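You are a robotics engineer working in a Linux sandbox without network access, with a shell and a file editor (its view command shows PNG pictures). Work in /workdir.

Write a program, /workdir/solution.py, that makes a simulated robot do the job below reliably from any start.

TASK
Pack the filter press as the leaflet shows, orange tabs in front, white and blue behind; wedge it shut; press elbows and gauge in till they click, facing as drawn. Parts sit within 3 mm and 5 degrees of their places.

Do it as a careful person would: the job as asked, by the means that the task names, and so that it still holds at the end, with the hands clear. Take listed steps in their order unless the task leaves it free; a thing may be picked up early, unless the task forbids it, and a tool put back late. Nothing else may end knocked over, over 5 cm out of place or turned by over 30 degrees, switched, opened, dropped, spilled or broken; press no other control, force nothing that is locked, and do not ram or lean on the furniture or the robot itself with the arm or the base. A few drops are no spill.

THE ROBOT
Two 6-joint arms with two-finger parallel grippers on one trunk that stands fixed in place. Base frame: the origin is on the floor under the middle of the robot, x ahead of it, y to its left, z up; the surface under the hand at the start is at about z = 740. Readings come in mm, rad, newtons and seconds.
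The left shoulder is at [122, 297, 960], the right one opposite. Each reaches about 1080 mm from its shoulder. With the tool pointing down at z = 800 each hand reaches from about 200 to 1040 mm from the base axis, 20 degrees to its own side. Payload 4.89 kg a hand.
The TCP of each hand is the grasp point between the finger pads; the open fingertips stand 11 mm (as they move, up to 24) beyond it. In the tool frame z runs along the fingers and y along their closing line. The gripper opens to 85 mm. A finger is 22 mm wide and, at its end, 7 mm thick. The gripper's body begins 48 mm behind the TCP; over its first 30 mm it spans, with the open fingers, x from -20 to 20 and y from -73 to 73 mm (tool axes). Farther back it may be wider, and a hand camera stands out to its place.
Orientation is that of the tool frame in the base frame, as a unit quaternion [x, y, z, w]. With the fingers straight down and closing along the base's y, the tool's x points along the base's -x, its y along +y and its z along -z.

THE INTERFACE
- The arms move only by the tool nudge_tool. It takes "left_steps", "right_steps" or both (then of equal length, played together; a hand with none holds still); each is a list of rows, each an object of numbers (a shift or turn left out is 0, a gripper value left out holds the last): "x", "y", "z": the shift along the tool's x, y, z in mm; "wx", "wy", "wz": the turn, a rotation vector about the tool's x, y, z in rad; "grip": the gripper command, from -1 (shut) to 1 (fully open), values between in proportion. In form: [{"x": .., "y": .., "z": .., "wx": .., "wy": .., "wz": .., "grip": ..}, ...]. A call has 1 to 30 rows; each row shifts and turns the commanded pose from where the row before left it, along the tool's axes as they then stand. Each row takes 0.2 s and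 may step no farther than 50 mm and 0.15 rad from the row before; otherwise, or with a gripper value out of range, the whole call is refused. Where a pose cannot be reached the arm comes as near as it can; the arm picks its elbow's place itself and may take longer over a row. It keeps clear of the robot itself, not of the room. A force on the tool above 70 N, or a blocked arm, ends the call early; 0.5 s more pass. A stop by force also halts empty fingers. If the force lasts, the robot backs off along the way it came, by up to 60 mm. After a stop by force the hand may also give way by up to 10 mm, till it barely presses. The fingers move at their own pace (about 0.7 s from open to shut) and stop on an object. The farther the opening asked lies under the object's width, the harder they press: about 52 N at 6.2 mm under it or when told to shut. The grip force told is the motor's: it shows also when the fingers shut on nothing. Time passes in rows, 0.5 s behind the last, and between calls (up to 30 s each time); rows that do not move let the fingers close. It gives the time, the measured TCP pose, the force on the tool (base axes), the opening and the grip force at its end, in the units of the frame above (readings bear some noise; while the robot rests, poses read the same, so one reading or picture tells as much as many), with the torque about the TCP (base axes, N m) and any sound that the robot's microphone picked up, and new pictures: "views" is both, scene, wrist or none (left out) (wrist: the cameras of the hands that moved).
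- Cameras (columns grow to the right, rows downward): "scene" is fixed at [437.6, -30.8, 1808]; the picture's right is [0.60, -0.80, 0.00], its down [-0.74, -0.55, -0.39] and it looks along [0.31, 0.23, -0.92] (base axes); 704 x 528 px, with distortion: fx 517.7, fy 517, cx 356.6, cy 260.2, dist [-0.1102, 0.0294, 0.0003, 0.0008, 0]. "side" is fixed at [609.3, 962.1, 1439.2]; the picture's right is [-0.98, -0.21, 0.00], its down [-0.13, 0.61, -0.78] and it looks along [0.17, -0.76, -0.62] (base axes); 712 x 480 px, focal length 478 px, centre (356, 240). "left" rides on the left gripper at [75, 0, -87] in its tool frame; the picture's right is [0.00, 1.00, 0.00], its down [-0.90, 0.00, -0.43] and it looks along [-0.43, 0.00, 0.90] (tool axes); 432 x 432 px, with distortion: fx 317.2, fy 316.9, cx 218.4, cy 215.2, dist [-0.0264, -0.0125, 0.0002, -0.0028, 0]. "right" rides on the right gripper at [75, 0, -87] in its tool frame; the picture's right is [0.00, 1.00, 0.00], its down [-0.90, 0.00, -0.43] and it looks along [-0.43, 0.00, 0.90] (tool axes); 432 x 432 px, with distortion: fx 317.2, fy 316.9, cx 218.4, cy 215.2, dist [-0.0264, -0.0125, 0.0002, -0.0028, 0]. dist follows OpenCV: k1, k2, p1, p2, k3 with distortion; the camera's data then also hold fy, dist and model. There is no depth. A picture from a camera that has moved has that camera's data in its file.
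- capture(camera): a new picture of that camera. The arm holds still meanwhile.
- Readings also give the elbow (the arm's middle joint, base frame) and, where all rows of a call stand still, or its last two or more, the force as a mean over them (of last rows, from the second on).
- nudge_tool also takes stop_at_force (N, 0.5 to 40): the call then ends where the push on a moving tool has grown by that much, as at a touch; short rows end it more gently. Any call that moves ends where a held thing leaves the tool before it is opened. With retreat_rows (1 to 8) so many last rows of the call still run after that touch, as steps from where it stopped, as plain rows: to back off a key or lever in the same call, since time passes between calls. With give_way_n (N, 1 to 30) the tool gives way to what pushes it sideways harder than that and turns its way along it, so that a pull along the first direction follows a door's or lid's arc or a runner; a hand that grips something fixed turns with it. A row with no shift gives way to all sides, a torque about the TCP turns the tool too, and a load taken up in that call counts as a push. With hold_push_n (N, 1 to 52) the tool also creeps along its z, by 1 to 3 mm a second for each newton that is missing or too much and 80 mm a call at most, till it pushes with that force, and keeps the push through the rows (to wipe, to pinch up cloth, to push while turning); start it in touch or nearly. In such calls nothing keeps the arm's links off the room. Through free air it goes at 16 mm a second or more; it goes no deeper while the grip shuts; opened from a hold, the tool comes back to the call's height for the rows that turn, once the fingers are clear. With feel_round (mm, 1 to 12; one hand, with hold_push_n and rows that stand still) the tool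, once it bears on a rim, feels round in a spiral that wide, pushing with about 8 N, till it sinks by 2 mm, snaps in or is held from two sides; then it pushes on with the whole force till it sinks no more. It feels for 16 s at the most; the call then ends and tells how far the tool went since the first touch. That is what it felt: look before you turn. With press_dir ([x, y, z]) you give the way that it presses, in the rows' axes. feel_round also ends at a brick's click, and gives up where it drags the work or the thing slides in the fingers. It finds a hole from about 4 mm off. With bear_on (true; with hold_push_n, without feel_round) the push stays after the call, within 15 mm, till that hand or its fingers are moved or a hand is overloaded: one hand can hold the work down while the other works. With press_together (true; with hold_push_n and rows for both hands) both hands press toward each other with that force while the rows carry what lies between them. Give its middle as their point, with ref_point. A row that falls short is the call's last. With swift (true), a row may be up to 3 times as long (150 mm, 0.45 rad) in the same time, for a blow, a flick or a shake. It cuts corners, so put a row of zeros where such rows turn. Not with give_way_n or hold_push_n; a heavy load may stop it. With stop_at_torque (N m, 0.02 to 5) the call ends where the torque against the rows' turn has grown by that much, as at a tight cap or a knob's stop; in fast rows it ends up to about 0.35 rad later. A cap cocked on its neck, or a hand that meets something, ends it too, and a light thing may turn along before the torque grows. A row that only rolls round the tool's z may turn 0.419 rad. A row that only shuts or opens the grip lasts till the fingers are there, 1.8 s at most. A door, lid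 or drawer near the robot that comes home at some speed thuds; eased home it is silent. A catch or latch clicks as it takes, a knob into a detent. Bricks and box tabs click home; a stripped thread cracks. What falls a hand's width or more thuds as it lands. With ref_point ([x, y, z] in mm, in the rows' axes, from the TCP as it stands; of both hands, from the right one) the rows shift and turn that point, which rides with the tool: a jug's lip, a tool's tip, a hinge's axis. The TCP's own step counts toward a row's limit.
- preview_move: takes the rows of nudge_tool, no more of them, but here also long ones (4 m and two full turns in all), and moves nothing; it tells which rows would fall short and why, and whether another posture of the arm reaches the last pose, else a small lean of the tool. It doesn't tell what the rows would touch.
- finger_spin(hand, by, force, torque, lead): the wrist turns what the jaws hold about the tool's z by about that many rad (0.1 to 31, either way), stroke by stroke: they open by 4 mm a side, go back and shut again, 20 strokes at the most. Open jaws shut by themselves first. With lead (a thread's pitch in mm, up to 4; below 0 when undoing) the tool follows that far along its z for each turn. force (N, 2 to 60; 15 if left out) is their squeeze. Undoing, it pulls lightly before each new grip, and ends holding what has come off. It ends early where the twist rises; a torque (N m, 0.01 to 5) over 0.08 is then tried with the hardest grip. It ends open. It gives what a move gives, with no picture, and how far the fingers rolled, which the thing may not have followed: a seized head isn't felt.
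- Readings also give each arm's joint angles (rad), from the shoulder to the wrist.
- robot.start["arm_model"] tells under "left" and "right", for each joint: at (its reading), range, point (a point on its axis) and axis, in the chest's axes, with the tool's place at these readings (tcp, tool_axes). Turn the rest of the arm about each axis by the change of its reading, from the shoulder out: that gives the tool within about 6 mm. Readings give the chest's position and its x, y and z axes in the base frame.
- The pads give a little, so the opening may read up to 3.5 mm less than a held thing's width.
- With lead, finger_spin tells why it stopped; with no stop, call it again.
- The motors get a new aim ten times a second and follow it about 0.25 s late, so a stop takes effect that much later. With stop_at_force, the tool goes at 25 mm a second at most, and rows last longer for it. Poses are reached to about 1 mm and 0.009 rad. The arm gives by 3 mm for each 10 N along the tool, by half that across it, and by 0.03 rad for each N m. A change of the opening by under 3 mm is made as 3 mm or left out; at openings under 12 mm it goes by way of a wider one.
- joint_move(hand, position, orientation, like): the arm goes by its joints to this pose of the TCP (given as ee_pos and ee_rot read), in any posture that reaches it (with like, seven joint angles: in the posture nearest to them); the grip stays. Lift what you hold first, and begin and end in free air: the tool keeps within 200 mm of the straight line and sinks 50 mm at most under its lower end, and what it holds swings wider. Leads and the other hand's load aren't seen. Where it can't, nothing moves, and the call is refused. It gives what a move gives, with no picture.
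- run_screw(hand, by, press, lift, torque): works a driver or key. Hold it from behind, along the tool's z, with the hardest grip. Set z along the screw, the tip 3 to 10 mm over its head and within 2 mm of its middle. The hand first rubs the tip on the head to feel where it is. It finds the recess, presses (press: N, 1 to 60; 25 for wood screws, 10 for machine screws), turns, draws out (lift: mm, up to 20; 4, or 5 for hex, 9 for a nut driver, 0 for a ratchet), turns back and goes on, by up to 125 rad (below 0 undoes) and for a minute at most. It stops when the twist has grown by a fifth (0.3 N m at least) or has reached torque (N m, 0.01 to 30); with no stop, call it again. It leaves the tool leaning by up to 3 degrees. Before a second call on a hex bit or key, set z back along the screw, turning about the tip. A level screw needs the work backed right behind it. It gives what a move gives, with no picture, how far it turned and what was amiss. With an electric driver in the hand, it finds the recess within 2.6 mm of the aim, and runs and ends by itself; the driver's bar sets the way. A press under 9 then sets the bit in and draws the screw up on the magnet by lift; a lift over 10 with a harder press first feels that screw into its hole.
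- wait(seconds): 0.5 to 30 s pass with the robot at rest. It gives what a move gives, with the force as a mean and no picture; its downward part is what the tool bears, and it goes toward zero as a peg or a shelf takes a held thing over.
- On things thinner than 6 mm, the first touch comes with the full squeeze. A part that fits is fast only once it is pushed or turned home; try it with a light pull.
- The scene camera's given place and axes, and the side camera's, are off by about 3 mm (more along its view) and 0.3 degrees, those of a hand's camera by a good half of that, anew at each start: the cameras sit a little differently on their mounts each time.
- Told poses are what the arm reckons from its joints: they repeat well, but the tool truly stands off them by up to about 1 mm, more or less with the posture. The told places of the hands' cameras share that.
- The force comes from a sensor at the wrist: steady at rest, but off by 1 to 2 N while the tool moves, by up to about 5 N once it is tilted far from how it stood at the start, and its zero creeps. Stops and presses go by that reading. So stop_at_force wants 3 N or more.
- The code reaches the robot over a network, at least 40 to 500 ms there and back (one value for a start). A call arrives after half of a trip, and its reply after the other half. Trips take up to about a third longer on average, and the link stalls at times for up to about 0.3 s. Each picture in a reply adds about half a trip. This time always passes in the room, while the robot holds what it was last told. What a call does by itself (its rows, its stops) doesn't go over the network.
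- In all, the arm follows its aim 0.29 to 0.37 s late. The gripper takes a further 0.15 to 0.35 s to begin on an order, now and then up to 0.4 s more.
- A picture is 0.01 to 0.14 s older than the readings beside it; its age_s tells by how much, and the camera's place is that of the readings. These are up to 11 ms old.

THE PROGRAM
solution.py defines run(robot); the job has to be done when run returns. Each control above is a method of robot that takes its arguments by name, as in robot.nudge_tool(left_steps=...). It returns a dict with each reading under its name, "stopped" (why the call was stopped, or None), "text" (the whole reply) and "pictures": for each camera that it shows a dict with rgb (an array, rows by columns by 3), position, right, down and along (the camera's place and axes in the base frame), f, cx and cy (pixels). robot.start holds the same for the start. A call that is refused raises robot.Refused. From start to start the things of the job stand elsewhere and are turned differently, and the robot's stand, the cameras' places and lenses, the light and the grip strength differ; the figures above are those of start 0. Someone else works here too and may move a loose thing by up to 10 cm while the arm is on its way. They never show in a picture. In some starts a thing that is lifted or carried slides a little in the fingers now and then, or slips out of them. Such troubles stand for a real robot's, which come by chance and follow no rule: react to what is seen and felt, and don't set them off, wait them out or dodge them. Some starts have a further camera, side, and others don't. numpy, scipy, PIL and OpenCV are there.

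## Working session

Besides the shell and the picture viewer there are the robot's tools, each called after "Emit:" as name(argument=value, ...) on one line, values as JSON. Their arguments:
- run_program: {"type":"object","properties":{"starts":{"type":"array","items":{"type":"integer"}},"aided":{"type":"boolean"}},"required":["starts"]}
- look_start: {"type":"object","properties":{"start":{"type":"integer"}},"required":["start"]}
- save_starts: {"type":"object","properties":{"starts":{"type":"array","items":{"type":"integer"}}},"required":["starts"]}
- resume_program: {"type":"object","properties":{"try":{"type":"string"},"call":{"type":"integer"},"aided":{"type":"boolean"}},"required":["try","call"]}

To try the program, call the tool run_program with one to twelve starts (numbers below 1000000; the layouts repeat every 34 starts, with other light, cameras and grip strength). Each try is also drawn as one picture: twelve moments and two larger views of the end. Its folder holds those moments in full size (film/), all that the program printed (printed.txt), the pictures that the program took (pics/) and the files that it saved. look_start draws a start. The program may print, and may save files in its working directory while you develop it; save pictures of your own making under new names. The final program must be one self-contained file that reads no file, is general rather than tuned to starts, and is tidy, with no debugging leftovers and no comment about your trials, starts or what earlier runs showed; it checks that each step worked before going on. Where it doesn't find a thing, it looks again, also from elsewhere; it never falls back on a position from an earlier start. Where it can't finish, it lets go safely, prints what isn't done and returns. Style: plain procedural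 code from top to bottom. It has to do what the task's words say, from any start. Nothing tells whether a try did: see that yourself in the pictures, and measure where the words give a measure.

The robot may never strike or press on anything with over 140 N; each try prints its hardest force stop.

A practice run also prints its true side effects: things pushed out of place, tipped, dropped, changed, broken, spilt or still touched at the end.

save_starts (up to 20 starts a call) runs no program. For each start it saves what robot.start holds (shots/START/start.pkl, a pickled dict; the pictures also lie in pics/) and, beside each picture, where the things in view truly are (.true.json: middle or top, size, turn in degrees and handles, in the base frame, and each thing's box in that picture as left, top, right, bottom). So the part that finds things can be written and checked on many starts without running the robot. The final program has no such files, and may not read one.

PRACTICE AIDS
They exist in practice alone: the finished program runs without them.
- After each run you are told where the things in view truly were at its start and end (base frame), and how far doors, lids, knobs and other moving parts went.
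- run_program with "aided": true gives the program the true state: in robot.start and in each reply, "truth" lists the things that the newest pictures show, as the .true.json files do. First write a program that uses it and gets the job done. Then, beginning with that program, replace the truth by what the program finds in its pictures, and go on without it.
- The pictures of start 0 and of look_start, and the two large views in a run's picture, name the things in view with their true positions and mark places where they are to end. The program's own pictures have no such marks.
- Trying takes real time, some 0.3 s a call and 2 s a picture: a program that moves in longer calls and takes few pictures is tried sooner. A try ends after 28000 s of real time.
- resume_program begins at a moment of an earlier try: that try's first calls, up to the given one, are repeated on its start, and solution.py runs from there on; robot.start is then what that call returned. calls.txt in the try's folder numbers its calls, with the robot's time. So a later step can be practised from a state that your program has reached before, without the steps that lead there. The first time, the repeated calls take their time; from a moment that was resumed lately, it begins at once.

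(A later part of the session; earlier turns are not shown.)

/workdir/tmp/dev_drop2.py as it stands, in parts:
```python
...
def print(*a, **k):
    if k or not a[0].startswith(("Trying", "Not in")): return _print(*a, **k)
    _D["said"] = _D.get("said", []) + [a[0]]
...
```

```bash
cd /workdir; cat src/p2_vision.py
```

```text
# ---------------------------------------------------------------- pictures

# How far a fit may shift a thing along three axes and turn it about them.
STANDING = (10, 10, 0.5, 0.1, 0.1, 5)
SETTLED = (3, 3, 0.3, 0.05, 0.05, 1)
LYING = (10, 10, 0.5, 2, 2, 10)
HANGING = (5, 3, 1, 1, 3, 3)
PLUGGED = (1, 1, 4, 1, 1, 10)
FREE = (5, 5, 5, 8, 8, 8)


def project(view, points):
    """The pixels at which a view shows these points."""
    local = (points - view["pose"][:3, 3]) @ view["pose"][:3, :3]
    x, y = (np.clip(local[..., i] / np.maximum(local[..., 2], 1), -1.3, 1.3) for i in (0, 1))
    k1, k2, p1, p2, k3 = view["dist"]
    r = x * x + y * y
    scale = 1 + r * (k1 + r * (k2 + r * k3))
    return np.stack([x * scale + 2 * p1 * x * y + p2 * (r + 2 * x * x),
                     y * scale + 2 * p2 * x * y + p1 * (r + 2 * y * y)], -1) * view["focal"] + view["centre"]


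def colour_at(view, pixels, channel):
    """How well the pixels match a colour, 0 to 1; nothing matches outside the picture."""
    pixels = np.clip(pixels + 0.5, 0, view["size"] - 1).astype(int)
    return view["colours"][pixels[..., 1], pixels[..., 0], channel]


def tints(rgb):
    red, green, blue = np.moveaxis(rgb, -1, 0)
    return (red - green) / (red + green + 15), (green - blue) / (green + blue + 15)


def wood_gain(rgb):
    """The gain for each channel that gives the table its usual colour."""
    pixels = cv2.blur(rgb, (5, 5))[::4, ::4].reshape(-1, 3).astype(float)
    tint = np.column_stack(tints(pixels))
    centre = np.array(TINTS["wood"][:2])
    for reach in (0.13, 0.08, 0.05, 0.04):
        wooden = (norm(tint - centre, axis=1) < reach) & (pixels.mean(1) > 50)
        if wooden.mean() < 0.03:
            return None
        centre = np.median(tint[wooden], axis=0)
    return np.array([185, 145, 85]) / np.percentile(pixels[wooden], 65, axis=0)


def make_view(picture, gain, hands=(), slack=0.0001):
    """A picture with its camera, the colour of each pixel, the hands that may hide something in it,
    and the angle (rad) by which the camera may be off."""
    rgb = cv2.GaussianBlur((picture["rgb"] * gain).astype(np.float32), (0, 0), 0.7)
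    burnt = picture["rgb"].min(2) > 240
    rgb[burnt] = rgb[burnt].mean(1, keepdims=True)
    redness, yellowness = tints(rgb)
    light = rgb.mean(2)
    match = {name: np.exp(-((redness - a) ** 2 + (yellowness - b) ** 2 / 2) / (2 * width ** 2))
             for name, (a, b, width) in TINTS.items()}
    total = sum(match.values()) + 0.02
    channels = [sum((match[name] * np.clip(np.minimum(light - dark, bright - light) / 20 + 0.5, 0, 1)
                     for name, dark, bright in parts), 0 * total) / total for parts in COLOURS.values()]
    colours = np.pad(np.stack(channels, -1)[1:-1, 1:-1], ((1, 1), (1, 1), (0, 0)))
    return dict(pose=pointing(picture["along"], picture["down"], picture["position"]), colours=colours,
                focal=np.array([picture["f"], picture.get("fy", picture["f"])]), centre=(picture["cx"], picture["cy"]),
                dist=picture.get("dist", np.zeros(5)), size=np.array(rgb.shape[1::-1]), hands=list(hands), slack=slack,
                lab=cv2.cvtColor(np.clip(rgb / 300, 0, 1), cv2.COLOR_RGB2Lab))


def first_hit(eye, points, things, grow=-0.3):
    """At which share of its way the ray to each point meets one of the things (1 if it does not), and which colour.

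    A solid with the eye in it, such as a camera's own housing, does not count.
    """
    share, colour = np.ones(len(points)), np.full(len(points), CHANNELS.index("wood"))
    for thing in things:
        shape, local = thing["shape"], inv(thing["pose"])
        origin = carry(local, eye)
        rays = carry(local, points) - origin + 1e-9
        walls = (shape["low"] - abs(grow) - origin) / rays, (shape["high"] + abs(grow) - origin) / rays
        near = np.flatnonzero(np.minimum(*walls).max(1).clip(0) < np.minimum(np.maximum(*walls).min(1), share))
        if len(near):
            slope = rays[near] @ shape["planes"][:, :3].T + 1e-12
            cross = (grow - shape["planes"] @ np.r_[origin, 1]) / slope
            enter = np.maximum.reduceat(np.where(slope < 0, cross, 0), shape["first"], 1)
            leave = np.minimum.reduceat(np.where(slope > 0, cross, 1), shape["first"], 1)
            enter[(enter <= 0) | (enter >= leave)] = 1
            nearer = enter.min(1) < share[near]
            share[near[nearer]], colour[near[nearer]] = enter[nearer].min(1), shape["colours"][enter[nearer].argmin(1)]
    return share, colour


def hidden(eye, points, things, grow=-0.3):
    """Which of the points lie behind or in one of the things."""
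    return first_hit(eye, points, things, grow)[0] < 1


def in_sight(view, points, group):
    pixels = project(view, points)
    seen = (pixels > 4).all(1) & (pixels < view["size"] - 5).all(1)
    eye = view["pose"][:3, 3]
    seen[seen] = ~hidden(eye, points[seen], group + others(*group) + view["hands"])
    return seen


def gather(group, samples, colours):
    """The edge or skin samples of some things in the base frame, and their colours."""
    rows = [thing["shape"][samples] @ thing["pose"][:3, :3].T for thing in group]
    for row, thing in zip(rows, group):
        row[:, 0] += thing["pose"][:3, 3]
    return np.concatenate(rows), np.concatenate([thing["shape"][colours] for thing in group])


def thinned(keep, colour, most):
    """The same choice of samples, but not many more than so many of each colour."""
    counts = np.bincount(colour[keep], minlength=len(CHANNELS))
    return keep & (np.arange(len(keep)) * 0.618 % 1 * counts[colour] < most)


def visible_skin(view, group):
    skin, colour = gather(group, "skin", "skin_colour")
    keep = (unit(view["pose"][:3, 3] - skin[:, 0]) * skin[:, 1]).sum(1) > 0.25
    keep = thinned(keep & (colour != CHANNELS.index("plain")), colour, 200)
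    keep[keep] = in_sight(view, skin[keep, 0], group)
    return skin[keep, 0], colour[keep]


def visible_edges(view, group):
    """Points, tangents and colours of the edges in sight, and the way out of the outline where they lie on it."""
    edges, colour = gather(group, "edges", "edge_colour")
    sight = unit(view["pose"][:3, 3] - edges[:, 0])
    facing = (edges[:, 2:] * sight[:, None]).sum(2) > 0
    outline = facing[:, 0] != facing[:, 1]
    keep = outline | (facing[:, 0] & np.concatenate([thing["shape"]["sharp"] for thing in group]))
    keep[keep] = in_sight(view, edges[keep, 0], group)
    outward = unit(np.cross(edges[:, 1], sight))
    outward *= (np.sign((outward * (edges[:, 2] + edges[:, 3])).sum(1)) * outline)[:, None]
    return edges[keep, 0], edges[keep, 1], colour[keep], outward[keep]


def find_edges(view, points, tangents, colour, reach):
    """For each edge sample: how far off the picture's edge lies, across which direction, and how clear it is."""
    pixels = project(view, points)
    along = unit(project(view, points + tangents) - pixels)
    across = along[:, ::-1] * (-1, 1)
    offsets = np.arange(-np.ceil(reach) - 2, np.ceil(reach) + 2.1, 0.5)
    line = pixels[:, None] + offsets[:, None] * across[:, None]
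    profile = sum(cv2.remap(view["lab"], (line + i * along[:, None]).astype(np.float32), None, cv2.INTER_LINEAR,
                            borderMode=cv2.BORDER_REPLICATE) for i in (-1, 0, 1)) / 3
    slope = norm(profile[:, 2:] - profile[:, :-2], axis=2)
    before, here, after = slope[:, 2:-4], slope[:, 3:-3], slope[:, 4:-2]
    match = colour_at(view, line, colour[:, None])
    own = np.maximum(match[:, :-8], match[:, 8:]) + abs(match[:, :-8] - match[:, 8:])
    merit = np.sqrt(here) * (here >= before) * (here > after) * (0.4 + own)
    merit *= np.exp(-0.5 * (offsets[4:-4] / (0.8 * reach)) ** 2)
    best = np.arange(len(points)), merit.argmax(1)
    before, here, after = before[best], here[best], after[best]
    peak = np.clip(0.25 * (before - after) / np.minimum(before - 2 * here + after, -1e-6), -1, 1)
    return offsets[4:-4][best[1]] + peak, across, np.clip((here - 0.8) / 3, 0, 1) * (merit[best] > 0)


def put(group, poses, motion=np.eye(4)):
    """Give the things these poses, after a motion."""
    for thing, pose in zip(group, poses):
        thing["pose"] = motion @ pose


def fit(group, views, freedom, axes=None, reaches=(7, 5, 3.5, 2.5, 2, 1.5, 1.5)):
    """Move the things as one, so that their edges lie on those in the views.

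    freedom tells how far they may shift along and turn about the axes: by default the base's, in their middle.
    """
    axes = shift(middle(group[0])) if axes is None else axes
    slacks = [view["slack"] * norm(view["pose"][:3, 3] - middle(group[0])) for view in views]
    prior = np.r_[freedom, np.repeat(slacks, 2)] ** -2.0
    values, motion, poses = np.zeros(len(prior)), np.eye(4), [thing["pose"] for thing in group]
    for index, reach in enumerate(reaches):
        if index % 3 == 0:
            samples, sampled_at = [visible_edges(view, group) for view in views], motion
        since = motion @ inv(sampled_at)
        slopes, gaps, weights = [], [], []
        for i, (view, (points, tangents, colour, _)) in enumerate(zip(views, samples)):
            if len(points) == 0:
                continue
            sideways = view["pose"][:3, :2]
            points = carry(since, points) + sideways @ values[6 + 2 * i:8 + 2 * i]
            gap, across, weight = find_edges(view, points, tangents @ since[:3, :3].T, colour, reach)
            pull = np.stack([((project(view, points + 0.1 * axis) - project(view, points)) * across).sum(1)
                             for axis in (X, Y, Z)], 1) / 0.1
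            slope = np.zeros((len(points), len(prior)))
            slope[:, :3] = pull @ axes[:3, :3]
            slope[:, 3:6] = np.radians(np.cross(points - carry(axes, values[:3]), pull)) @ axes[:3, :3]
            slope[:, 6 + 2 * i:8 + 2 * i] = pull @ sideways
            slopes.append(slope), gaps.append(gap), weights.append(weight)
        if not slopes:
            return
        slope, gap, weight = np.vstack(slopes), np.concatenate(gaps), np.concatenate(weights)
        change = np.zeros(len(prior))
        for scale in (1.0, 0.6, 0.4, 0.3, 0.3, 0.3):
            trust = weight / (1 + ((gap - slope @ change) / (scale * reach)) ** 2) ** 2 / 4
            change = np.linalg.solve(slope.T * trust @ slope + np.diag(prior), slope.T @ (trust * gap) - prior * values)
        values += change
        motion = axes @ shift(values[:3]) @ turn(values[3:6], 1) @ inv(axes)
        put(group, poses, motion)


def edge_share(group, views):
    """The share of the things' outline that lies on edges in the views."""
    hits = []
    for view in views:
        points, tangents, colour, outward = visible_edges(view, group)
        outline = outward.any(1)
        if outline.any():
            gap, _, weight = find_edges(view, points[outline], tangents[outline], colour[outline], 2.5)
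            hits += list(weight * np.clip(1.6 - abs(gap) / 1.25, 0, 1))
    return np.mean(hits) if len(hits) >= 10 else 0.0


def colour_share(group, views):
    """The share of the things' skin that shows its own colour in the views."""
    hits = []
    for view in views:
        points, colour = visible_skin(view, group)
        hits += list(colour_at(view, project(view, points), colour))
    return np.mean(hits) if len(hits) >= 5 else 0.0


def agreement(group, views):
    """How well the views bear out the things' poses, 0 to 1."""
    return np.sqrt(edge_share(group, views) * colour_share(group, views))


def colour_scores(view, group, offsets, blur):
    """For each offset of the things: how well their colours fill their outline and end at it."""
    inside, colour = visible_skin(view, group)
    if len(inside) < 5:
        return np.zeros(len(offsets))
    weight = np.bincount(colour)[colour] ** -0.5
    score = colour_at(view, project(view, inside + offsets[:, None]), colour) @ (weight / weight.sum())
    points, _, colour, outward = visible_edges(view, group)
    eye = view["pose"][:3, 3]
    halo = points + outward * blur
    keep = thinned(outward.any(1) & ~hidden(eye, eye + 3 * (halo - eye), group), colour, 80)
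    if keep.any():
        score -= 0.6 * colour_at(view, project(view, halo[keep] + offsets[:, None]), colour[keep]).mean(1)
    return score


def grid(reach, spacing, axes=(X, Y)):
    """Offsets along the axes that fill a disc or a ball."""
    line = np.arange(-(reach // spacing), reach // spacing + 1) * spacing
    offsets = np.array(list(itertools.product(line, repeat=len(axes)))) @ np.array(axes)
    return offsets[norm(offsets, axis=1) <= reach * 1.1]


def hunt(group, views, motions, offsets, freedom, axes=None, tries=3):
    """Try the things at each motion and offset, fit the likeliest ones and keep the best. Returns its agreement."""
    poses = [thing["pose"] for thing in group]
    blur = 2 + np.sort(norm(offsets, axis=1))[1] / 2
    guesses = []
    for motion in motions:
        put(group, poses, motion)
        scores = sum(colour_scores(view, group, offsets, blur) for view in views)
        guesses.append((-scores.max(), shift(offsets[scores.argmax()]) @ motion))
    results = []
    for _, motion in ranked(guesses)[:tries]:
        put(group, poses, motion)
        fit(group, views, freedom, axes)
        results.append((agreement(group, views), group[0]["pose"] @ inv(poses[0])))
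    score, motion = ranked(results)[-1]
    put(group, poses, motion)
    return score


def telling_colours(view, pixels, behind):
    """How well the pixels match each colour. Before a grey rack, white has to be brighter and redder than that."""
    match, rack = colour_at(view, pixels, slice(None)), behind == CHANNELS.index("grey")
    if rack.any():
        column, row = np.clip(pixels[rack] + 0.5, 0, view["size"] - 1).astype(int).T
        whiteness = view["lab"][row, column] @ (0.12, 1, 0)
        for name in ("white", "pale"):
            match[rack, CHANNELS.index(name)] *= np.clip((whiteness - np.median(whiteness) - 3) / 2, 0, 1)
    return match


def evidence(view, part, target, radius, count=150):
    """A small picture around a target. For each pixel: how far away the known things are, and how much
    it speaks for each colour rather than for what those things usually look like."""
    eye = view["pose"][:3, 3]
    ahead = unit(target - eye)
    camera = pointing(ahead, unit(np.cross(ahead, view["pose"][:3, 0])), eye)
    line = np.linspace(-radius, radius, count) / norm(target - eye)
    rays = np.stack(np.meshgrid(line, line, [1.0]), -1).reshape(-1, 3) @ camera[:3, :3].T
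    length = (eye[2] - state["table"]) / np.maximum(-rays[:, 2], 0.05)
    ends = eye + rays * length[:, None]
    share, behind = first_hit(eye, ends, others(part) + view["hands"])
    pixels = project(view, ends)
    inside = (pixels > 1).all(1) & (pixels < view["size"] - 2).all(1) & ((share < 1) | over_table(ends))
    behind[~inside] = -1
    match = telling_colours(view, pixels, behind)
    usual = np.zeros_like(match)
    for colour in set(behind[inside]):
        usual[behind == colour] = match[behind == colour].mean(0)
    usual = usual.clip(0.05, 0.7)
    odds = np.log((0.3 + 0.4 * match) / (usual * match + (1 - usual) * (1 - match))) * inside[:, None]
    return inv(camera), line, (share * length).reshape(count, count), odds.reshape(count, count, -1)


def support(shape, maps, turns, places, count):
    """How much the evidence speaks for a shape at each of these turns and places, by so many skin samples."""
    chosen = np.linspace(0, len(shape["skin"]) - 1, count).astype(int)
    points, normals, total = shape["skin"][chosen, 0] - shape["middle"], shape["skin"][chosen, 1], 0
    for to_camera, line, distance, odds in maps:
        axes = (to_camera[:3, :3] @ turns).transpose(0, 2, 1)
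        centres = carry(to_camera, places)[:, None]
        local = points @ axes + centres
        facing = (-(normals @ axes) * unit(centres)).sum(2).clip(0)
        cells = np.rint((local[..., :2] / local[..., 2:] - line[0]) / (line[1] - line[0])).clip(0, len(line) - 1)
        column, row = np.moveaxis(cells.astype(int), -1, 0)
        seen = local[..., 2] < distance[row, column] + 2
        total += (facing * seen * odds[row, column, shape["skin_colour"][chosen]]).mean(1)
    return total / len(maps)


def likely_poses(shape, maps, spot, reach):
    """Poses of a shape near a spot that explain the evidence, found by trial and selection."""
    size, random = norm(shape["high"] - shape["low"]), state["random"]
    turns = Rotation.from_quat(random.normal(size=(30000, 4))).as_matrix()
    places = spot + random.uniform(-reach, reach, (len(turns), 3))
    places[:, 2] = state["table"] + abs(places[:, 2] - state["table"])
    best = np.argsort(-support(shape, maps, turns, places, 40))[:1500]
    for scale in np.geomspace(1, 0.15, 6):
        turns, places = turns[best], places[best]
        scores = support(shape, maps, turns, places, 200)
        for _ in range(min(60, 12000 // len(scores))):
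            sway = random.normal(0, scale, (len(scores), 6)) * random.uniform(0.1, 1, (len(scores), 1))
            new_turns = Rotation.from_rotvec(0.7 * sway[:, :3]).as_matrix() @ turns
            new_places = places + size / 7 * sway[:, 3:]
            new_scores = support(shape, maps, new_turns, new_places, 200)
            better = new_scores > scores
            turns[better], places[better], scores[better] = new_turns[better], new_places[better], new_scores[better]
        best = np.argsort(-scores)[:len(scores) * 3 // 5]
    poses = []
    for index in best:
        pose = pointing(turns[index, :, 2], turns[index, :, 1], places[index]) @ shift(-shape["middle"])
        if all(sum(apart(pose, other, shape["middle"])) > 18 for other in poses):
            poses.append(pose)
    return poses[:12]


def rummage(part, views, spot, reach):
    """Find a part near a spot, however it lies. Returns its agreement, less a fine for sticking in other things."""
    shape, results = part["shape"], []
    maps = [evidence(view, part, spot, reach + size_of(part) / 2) for view in views]

    def weigh(pose):
        part["pose"] = pose
        for _ in range(2):
            fit([part], views, FREE)
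        score, skin = agreement([part], views), carry(part["pose"], shape["skin"][:, 0])
        lift = Z * np.clip(state["table"] - skin[:, 2].min(), 0, 4)
        part["pose"] = shift(lift) @ part["pose"]
        score -= 2 * np.clip(-gaps(skin + lift, np.zeros(len(skin)), others(part)) - 2, 0, 3).mean()
        backing = support(shape, maps, part["pose"][None, :3, :3], middle(part)[None], 400)[0]
        results.append((score, backing, part["pose"]))

    def leader():
        most = max(0.05, *(result[1] for result in results))
        return max(results, key=lambda result: result[0] + 0.6 * result[1] / most)

    known = [] if part["pose"] is None else [part["pose"]]
    for pose in known + likely_poses(shape, maps, spot, reach):
        weigh(pose)
    seek(part, views, carry(leader()[2], shape["middle"]) * (1, 1, 0) + Z * state["table"], 24)
    for pose in [part["pose"], *(leader()[2] @ turn(Z, angle) for angle in (90, 180, 270))]:
        weigh(pose)
    for sway in state["random"].normal(size=(12, 6)):
        weigh(leader()[2] @ shift(2 * sway[:3]) @ turn(sway[3:], 5, shape["middle"]))
    score, backing, part["pose"] = leader()
    return score if backing > 0 else 0.0
```

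```bash
cd /workdir; cat src/p3_motion.py; python3 - <<'E'
from PIL import Image
import glob
fs=[sorted(glob.glob('runs/019_start126/pics/%03d_*.png'%n))[0] for n in (319,329,343,352,354,356)]
im=Image.new('RGB',(432*3,432*2))
for i,f in enumerate(fs): im.paste(Image.open(f).resize((432,432)),(i%3*432,i//3*432))
im.save('tmp/a.png'); print(fs)
E
```

```text
# ---------------------------------------------------------------- arms

def read_arm(start, hand):
    """The six turning joints of an arm and its tool in the base frame, as they stand at the start."""
    model = start["arm_model"][hand]
    chest = pointing(start["chest axes"][2], start["chest axes"][1], start["chest position"])
    real = norm(model["axis"], axis=1) > 0.5
    return dict(at=np.array(model["at"])[real], limits=np.array(model["range"])[real],
                axes=unit(np.array(model["axis"])[real] @ chest[:3, :3].T), points=carry(chest, model["point"])[real],
                tool=chest @ pointing(model["tool_axes"][2], model["tool_axes"][1], model["tcp"]))


def angle_about(axis, a, b):
    return np.arctan2((np.cross(a, b) * axis).sum(-1), (a * b).sum(-1) - (a * axis).sum(-1) * (b * axis).sum(-1))


def spun(axis, angles):
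    return Rotation.from_rotvec(np.outer(angles, axis))


def solve_arm(hand, poses):
    """For poses of the tool: the joint angles, whether the arm gets there, and the middles of its joints."""
    arm = state["arms"][hand]
    axes, points = arm["axes"], arm["points"]
    side = axes[1]
    motion = np.asarray(poses) @ inv(arm["tool"])
    home = points[5] + axes[5] * ((points[4] - points[5]) @ axes[5])
    wrist = motion[:, :3, :3] @ home + motion[:, :3, 3] - points[0]
    offset = (home - points[0]) @ side
    radial = np.sqrt(np.maximum((wrist[:, :2] ** 2).sum(1) - offset ** 2, 0))
    outward = unit((home - points[0] - offset * side) * (1, 1, 0))
    pan = angle_about(axes[0], np.outer(radial, outward) + offset * side, wrist)
    back = spun(axes[0], -pan)
    last = back.apply(motion[:, :3, :3] @ axes[5])
    link = unit(np.cross(side, last)) * np.sign(np.cross(side, axes[5]) @ axes[4])
    corner = back.apply(wrist) + points[0] - link * ((home - points[4]) @ axes[4])
    upper, fore, span = (v - np.multiply.outer(v @ side, side) for v in
                         (points[2] - points[1], points[4] - points[2], corner - points[1]))
    cosine = ((span ** 2).sum(1) - upper @ upper - fore @ fore) / (2 * norm(upper) * norm(fore))
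    bend = np.arccos(cosine.clip(-1, 1)) - angle_about(side, upper, fore)
    lift = angle_about(side, upper + spun(side, bend).apply(fore), span)
    pitch = angle_about(side, axes[4], link)
    joints = arm["at"] + np.column_stack([
        pan, lift, bend * np.sign(axes[2] @ side), (pitch - lift - bend) * np.sign(axes[3] @ side),
        angle_about(link, spun(side, pitch).apply(axes[5]), last),
        angle_about(last, link, back.apply(motion[:, :3, :3] @ axes[4]))])
    centre = arm["limits"].mean(1)
    joints = (joints - centre + np.pi) % (2 * np.pi) - np.pi + centre
    reached = (abs(joints - centre) < np.ptp(arm["limits"], axis=1) / 2 - 0.06).all(1)
    reached &= (cosine < np.cos(0.22)) & (radial > 230) & (abs(last @ side) < 0.95)
    elbow = points[1] + spun(side, lift).apply(points[2] - points[1])
    forearm = corner + side * ((points[3] - points[4]) @ side)
    middles = [points[1] + 0 * elbow, points[1] + spun(side, lift).apply(upper), elbow, forearm, corner]
    middles = [back.inv().apply(spot - points[0]) for spot in middles] + [wrist]
    return joints, reached, np.stack(middles, 1) + points[0]


def arm_balls(middles):
    """Balls of ARM_RADIUS that cover the arm's links."""
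    shares = [(0, 1, 0.4), (0, 1, 0.7), (0, 1, 1), *((2, 3, share) for share in np.linspace(0, 1, 6)),
              (3, 4, 0.5), (3, 4, 1), (4, 5, 1)]
    return np.stack([middles[:, a] * (1 - share) + middles[:, b] * share for a, b, share in shares], 1)


def gaps(points, radii, things):
    """How far each ball stays from the things and the table; more than 20 is not told."""
    result = np.minimum(points[:, 2] - state["table"] - radii, 20)
    low, high = (points - radii[:, None]).min(0), (points + radii[:, None]).max(0)
    for thing in things:
        shape, doubt = thing["shape"], thing.get("doubt", 0)
        centre = middle(thing)
        if norm(centre - centre.clip(low, high)) < norm(shape["high"] - shape["low"]) / 2 + doubt + 20:
            local = carry(inv(thing["pose"]), points)
            near = np.flatnonzero(np.maximum(shape["low"] - local, local - shape["high"]).max(1) < radii + doubt + 20)
            if len(near):
                result[near] = np.minimum(result[near], depth(shape, local[near]) - radii[near] - doubt)
    return result


def berths(hull, berth):
    """The room that each point of a gripper keeps: none at the fingertips, the whole berth at the wrist."""
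    return berth * np.clip(-hull[:, 2] / 100, 0, 1)


def clearance(hand, poses, width, things, load=None, other_arm=None, berth=WIDE_BERTH):
    """For each pose of the tool: how far hand, arm and load stay from the things; far below 0 out of reach."""
    poses = np.asarray(poses)
    _, reached, middles = solve_arm(hand, poses)
    if not reached.all():
        return np.where(reached, 20.0, -999.0)
    local = gripper(None, width)["shape"]["hull"]
    radii = berths(local, berth)
    if load is not None:
        local, radii = np.vstack([local, load]), np.r_[radii, np.zeros(len(load))]
    balls = arm_balls(middles)
    points = np.concatenate([local @ poses[:, :3, :3].transpose(0, 2, 1) + poses[:, None, :3, 3], balls], 1)
    radii = np.tile(np.r_[radii, np.full(balls.shape[1], ARM_RADIUS)], len(poses))
    points = points.reshape(-1, 3)
    result = gaps(points, radii, things)
    if other_arm is not None:
        theirs = arm_balls(solve_arm(OTHER[hand], [other_arm])[2])[0]
        result = np.minimum(result, cdist(points, theirs).min(1) - radii - ARM_RADIUS)
    return result.reshape(len(poses), -1).min(1)


def free_leg(hand, start, goal):
    """Poses on the straight line from start to goal, turning as the joints would, so that none runs out."""
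    arm = state["arms"][hand]
    ends = solve_arm(hand, [start, goal])[0] - arm["at"]

    def sample(count):
        shares = np.linspace(0, 1, count + 1)
        turned = Rotation.identity()
        for axis, (first, last) in zip(arm["axes"], ends.T):
            turned = turned * spun(axis, first + (last - first) * shares)
        poses = np.tile(start, (count + 1, 1, 1))
        poses[:, :3, :3] = turned.as_matrix() @ arm["tool"][:3, :3]
        poses[:, :3, 3] += np.outer(shares, (goal - start)[:3, 3])
        return poses

    rough = sample(12)
    most = np.degrees(norm(rotation_vector(inv(rough[:-1]) @ rough[1:]), axis=1).max())
    return [*sample(int(max(apart(start, goal)[0] / 21, 12 * most / 3.8)) + 1)[1:-1], goal]


def surroundings(hand):
    """What a hand has to keep clear of now."""
    held = [state["held"][hand][0]] if state["held"][hand] else []
    return others(*held) + [gripper(state["tool"][OTHER[hand]], state["width"][OTHER[hand]])]


def route(hand, goal, width):
    """A free way for the tool from where it is to the goal, if need be one that is tight near its ends; or None."""
    start, things = state["aim"][hand], surroundings(hand)
    load = state["held"][hand] and carry(state["held"][hand][1], state["held"][hand][0]["shape"]["hull"])
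    base = state["arms"][hand]["points"][0]

    def room(poses):
        return np.minimum.reduce([clearance(hand, poses, opening, things, load, state["tool"][OTHER[hand]])
                                  for opening in {width, state["width"][hand]}])

    def raised(pose, height, inward):
        rise = max(0, state["table"] + height - pose[2, 3])
        return shift(unit((base - pose[:3, 3]) * (1, 1, 0)) * inward + Z * rise) @ pose

    def margin(path, most, growth):
        ends = (min(at_end, most + 2) - 2 + growth * norm(path[:, :3, 3] - end[:3, 3], axis=1)
                for at_end, end in ((at_start, start), (at_goal, goal)))
        return np.minimum(np.minimum(*ends), 10)

    at_start, at_goal, tight = room([start])[0], room([goal])[0], None
    if at_goal < 0:
        return None
    ways = [[]] + [[raised(start, height, inward * a), raised(goal, height, inward * b)]
                   for inward in (0, 70, 160) for height in (200, 270, 340, 420)
                   for a, b in ([(1, 1), (0, 1), (1, 0)] if inward else [(0, 0)])]
    ways[5:5] = [[start @ BACK, *way, goal @ BACK] for way in ways[1:4]]
    upright = shift(unit((goal[:3, 3] + start[:3, 3]) / 2 * (1, 1, 0)) * 560 + Z * (state["table"] + 330))
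    ways += [[way[0], upright @ turn(Z, yaw) @ turn(Y, 180), way[1]]
             for way in ways[1:5] + ways[8:14] for yaw in (0, 90, -90)]
    for stops in ways:
        if stops and not solve_arm(hand, stops)[1].all():
            continue
        stops = [start, *stops, goal]
        path = np.array([pose for a, b in zip(stops, stops[1:]) for pose in free_leg(hand, a, b)])
        joints, reached, _ = solve_arm(hand, path)
        reached[:2] |= at_start < -900
        if not reached.all() or abs(np.diff(joints, axis=0)).max(initial=0) > 0.45:
            continue
        left = room(path)
        if (left >= margin(path, 10, 0.1)).all():
            return list(path[(len(path) - 1) % 2::2])
        if tight is None and (left >= margin(path, 2, 0.04)).all():
            tight = list(path)
    return tight


# ---------------------------------------------------------------- moving

def note(reply):
    """Take in the readings of a reply."""
    state["views"] = {}
    for hand in HANDS:
        tool = shift(reply[hand + "_ee_pos"])
        tool[:3, :3] = Rotation.from_quat(reply[hand + "_ee_rot"]).as_matrix()
        state["tool"][hand], state["width"][hand] = tool, round(reply[hand + "_width"])
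        state["load"][hand] = -reply[hand + "_ft_force"][2]
        if state["held"][hand]:
            part, in_hand = state["held"][hand]
            part["pose"] = tool @ in_hand
    return reply


def hold(hand, part):
    state["held"][hand] = part, inv(state["tool"][hand]) @ part["pose"]


def holder(part):
    return next((hand for hand in HANDS if state["held"][hand] and state["held"][hand][0] is part), None)


def lose(part, why):
    """Forget where a part is."""
    if holder(part):
        state["held"][holder(part)] = None
    part.update(last=middle(part), pose=None, on=None)
    raise Mishap(f"the {part['kind']} {why}")


def row_for(move):
    return dict(zip(("x", "y", "z", "wx", "wy", "wz"), map(float, [*move[:3, 3], *rotation_vector(move)])))


def send(hand, path, width=None, **options):
    """Move the tool through the poses. Returns why it stopped, or None."""
    for first in range(0, len(path), 30):
        poses = [state["aim"][hand], *path[first:first + 30]]
        rows = [row_for(inv(a) @ b) for a, b in zip(poses, poses[1:])]
        if width is not None and first == 0:
            rows[0]["grip"] = float(np.clip(width / 42.5 - 1, -1, 1))
        try:
            reply = note(state["robot"].nudge_tool(**{hand + "_steps": rows}, **options))
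        except state["robot"].Refused as refusal:
            raise Trouble(f"a move was refused: {refusal}")
        state["clicks"] += "snap" in reply["text"] or "click" in reply["text"]
        tool, stopped = state["tool"][hand], reply["stopped"]
        distance, degrees = apart(poses[-1], tool)
        if stopped and "row's line" in stopped:
            line = [pose for a, b in zip(poses, poses[1:]) for pose in [a, *steps(a, b, 0.3)]]
            state["aim"][hand] = min(line, key=lambda pose: sum(apart(pose, tool)))
        elif stopped or "hold_push_n" in options:
            state["aim"][hand] = tool
        elif norm(reply[hand + "_ft_force"]) > 4.5 and distance < 25 or distance < 1.4 and degrees < 0.8:
            state["aim"][hand] = poses[-1]
        else:
            state["aim"][hand] = tool
            stopped = "the arm fell short" if distance > 12 or degrees > 6 else None
        for who, load in state["held"].items():
            if load and (state["width"][who] < 5 or who == hand and "left the tool" in (stopped or "")):
                lose(load[0], "slipped out of the fingers")
        if stopped:
            return stopped
    return None


def set_width(hand, width):
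    send(hand, [state["aim"][hand]], width)


def slide(hand, goal, force=None, length=20.0):
    """Go straight to the goal, with a force at most. Returns why it stopped, or None."""
    if force:
        return send(hand, steps(state["aim"][hand], goal, min(length, 5), 3), stop_at_force=force)
    return send(hand, steps(state["aim"][hand], goal, length) + [goal])


def follow(hand, path, width=None):
    """Go along a free way. Returns whether the hand got to its end."""
    state["parked"][hand] = False
    stopped = send(hand, path + path[-1:] * 2, width)
    if stopped and stopped != "the arm fell short":
        raise Mishap(f"the {hand} arm was stopped: {stopped}")
    return not stopped


def travel(hand, goal, width=None):
    """Go to the goal through free air; the other arm makes room if it has to."""
    other = OTHER[hand]
    for _ in range(3):
        path = route(hand, goal, state["width"][hand] if width is None else width)
        if path and follow(hand, path, width):
            return
        if not state["parked"][other] and not state["held"][other]:
            park(other)
        elif not path:
            break
    raise NoWay(f"there is no free way for the {hand} hand")


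def park(hand):
    """Put an arm high up at its own side, out of the other's way and out of the scene camera's sight."""
    if state["parked"][hand]:
        return
    side = 1 if hand == "left" else -1
    base = state["arms"][hand]["points"][0] * (1, 1, 0) + Z * (state["table"] + 370)
    options = [shift(base) @ turn(Z, side * swing) @ shift((reach, 0, 0)) @ turn(Z, yaw) @ turn(Y, 180)
               for swing, reach in ((50, 340), (25, 350), (0, 380)) for yaw in (0, 90, -90)]
    joints, reached, _ = solve_arm(hand, [state["aim"][hand], *options])
    for index in np.argsort(abs(joints[1:, 5] - joints[0, 5]) + 4 * (np.arange(len(options)) // 3)):
        path = reached[1 + index] and route(hand, options[index], state["width"][hand])
        if path and follow(hand, path):
            state["parked"][hand] = True
            return
    raise NoWay(f"the {hand} arm cannot be parked")


def park_free_hands():
    for hand in (*HANDS, "left"):
        if not state["held"][hand]:
            with contextlib.suppress(NoWay):
                park(hand)

Traceback (most recent call last):
  File "<stdin>", line 3, in <module>
IndexError: list index out of range
```

View /workdir/tmp/a.png

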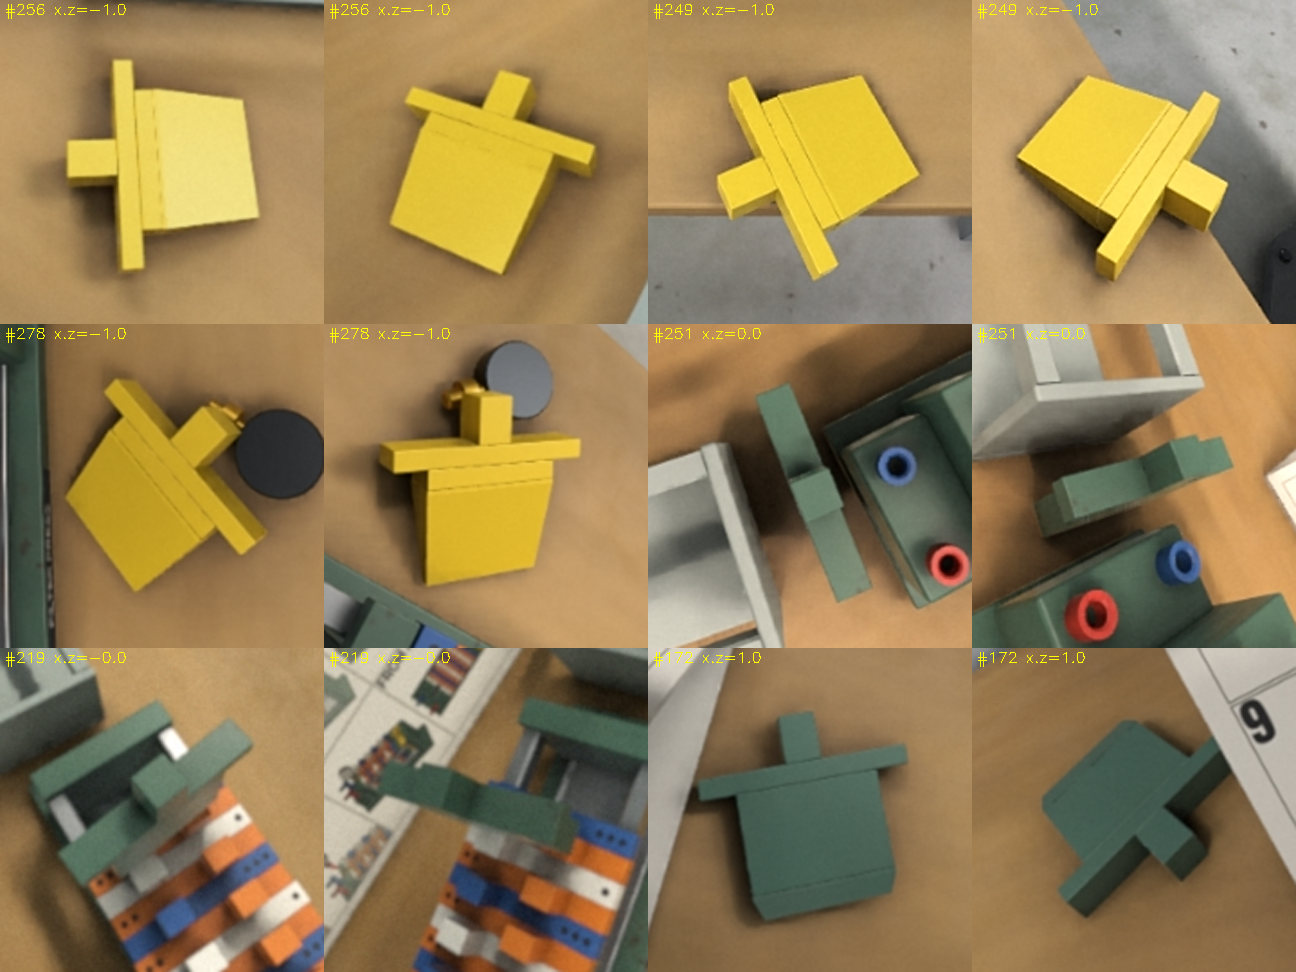

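```bash
cd /workdir; ls runs/019_start126/pics | grep png | tr '\n' ' ' | cut -c1-3000; cat tmp/rv.py | head -50
```

```text
000_left.png 000_right.png 000_scene.png 000_side.png 004_scene.png 007_left.png 009_left.png 012_left.png 014_left.png 017_right.png 019_right.png 022_left.png 024_left.png 027_right.png 031_left.png 034_left.png 037_left.png 039_left.png 043_right.png 051_right.png 059_right.png 065_left.png 072_left.png 080_left.png 084_right.png 092_right.png 099_right.png 103_left.png 110_left.png 117_left.png 121_right.png 128_right.png 135_right.png 138_left.png 145_left.png 152_left.png 156_right.png 162_right.png 169_right.png 172_left.png 179_left.png 186_left.png 189_right.png 196_right.png 203_right.png 206_left.png 213_left.png 219_left.png 223_right.png 229_right.png 236_right.png 239_left.png 246_left.png 252_left.png 255_right.png 262_right.png 267_right.png 271_left.png 276_left.png 280_left.png 281_right.png 288_left.png 289_right.png 292_right.png 294_left.png 299_right.png 305_left.png 306_right.png 309_right.png 314_right.png 318_right.png 319_left.png 325_right.png 326_left.png 329_left.png 331_right.png 337_left.png 342_left.png 343_right.png 346_left.png 351_left.png 356_left.png 357_right.png 363_left.png 364_right.png 367_right.png 370_left.png 378_right.png 384_right.png 386_right.png 389_left.png 393_right.png 402_right.png 404_left.png 406_left.png 409_right.png 413_left.png 415_left.png 417_left.png 420_right.png 422_scene.png 424_right.png 426_right.png 428_left.png 430_left.png 433_side.png 435_left.png 437_left.png 440_left.png 442_left.png 444_left.png 446_right.png 448_right.png 451_left.png 453_right.png 456_right.png 460_left.png 462_left.png 464_left.png 466_left.png 468_left.png 470_left.png 472_left.png 475_right.png 479_right.png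 481_right.png 483_right.png 485_left.png 487_left.png 489_left.png 492_right.png 494_left.png 497_left.png 499_left.png 501_left.png 503_left.png 505_left.png 507_left.png 509_right.png 511_right.png 513_right.png 515_right.png 517_right.png 520_right.png 522_right.png 524_right.png 526_right.png 528_right.png 530_right.png 532_right.png 534_left.png 536_left.png 538_right.png 540_right.png 542_left.png 544_right.png 546_left.png 549_right.png 551_right.png 553_left.png 555_right.png 557_right.png 559_left.png 561_left.png 563_left.png 566_left.png 568_right.png 570_left.png 573_right.png 575_left.png 578_right.png 580_left.png 582_left.png 
# rv.py RUN n1 n2 ... : overlays of logged fits ; vN shows a plain view
exec(open('/workdir/tmp/core.py').read())
def load(run):
    global RUN,D
    a=str(run).split(':');RUN=glob.glob(f'/workdir/runs/{int(a[0]):03d}_start{a[1] if len(a)>1 else "*"}')[0];D=pickle.load(open(RUN+'/dev.pkl','rb'));return D
def getview(i):
    m=D['views'][i];K=[int(l[1:].split()[0]) for l in open(RUN+'/log.txt') if ' photo ' in l]
    j=i if i in K else i%100000 if i>99999 else next(i-1000*k for k in range(1,9) if i-1000*k in K)
    f=sorted(glob.glob(RUN+'/pics/*.png'),key=lambda f:int(os.path.basename(f).split('_')[0]))[-len(K):][K.index(j)];rgb=cv2.imread(f)[...,::-1]
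    v=make_view(dict(rgb=rgb,along=Z,down=Y,position=X,f=1,cx=0,cy=0),m['gain'],[gripper(m['tools'][h],m['widths'][h]) for h in HANDS]);v.update(m,rgb=rgb,id=i);return v
def getfit(n):
    f=[f for f in D['fits'] if f['n']==n][0];world[:]=[new_thing(k,p) for k,p in f['world']];return f,[world[i] for i in f['group']],[getview(i) for i in f['views']]
if __name__=='__main__' and sys.argv[0].endswith('rv.py'):
    load(sys.argv[1]);ims=[]
    for a in sys.argv[2:]:
        if a[0]=='v':
            v=getview(int(a[1:]));im=np.ascontiguousarray(v['rgb'][...,::-1]);im=np.ascontiguousarray(im[::-1,::-1]) if len(im)==432 else im;ims.append(cv2.putText(im,a,(4,14),0,.5,(0,255,255),1));continue
        f,g,vs=getfit(int(a.rstrip('w')));small=g[0]['kind'] in('gauge','red elbow','blue elbow') and a[-1]!='w'
        for v in vs: ims.append(overlay(v,v['rgb'],g,2 if small else 1,216 if small else None,f"#{a} v{v['id']} {f['tag']} {f['score'] and round(f['score'],2)}"))
    montage(ims,min(len(ims),4 if len(ims)!=6 else 3))
```

```bash
cd /workdir; python3 tmp/rv.py 19:126 194 195 199 207 v352 v354
```

```text
(no output)
```

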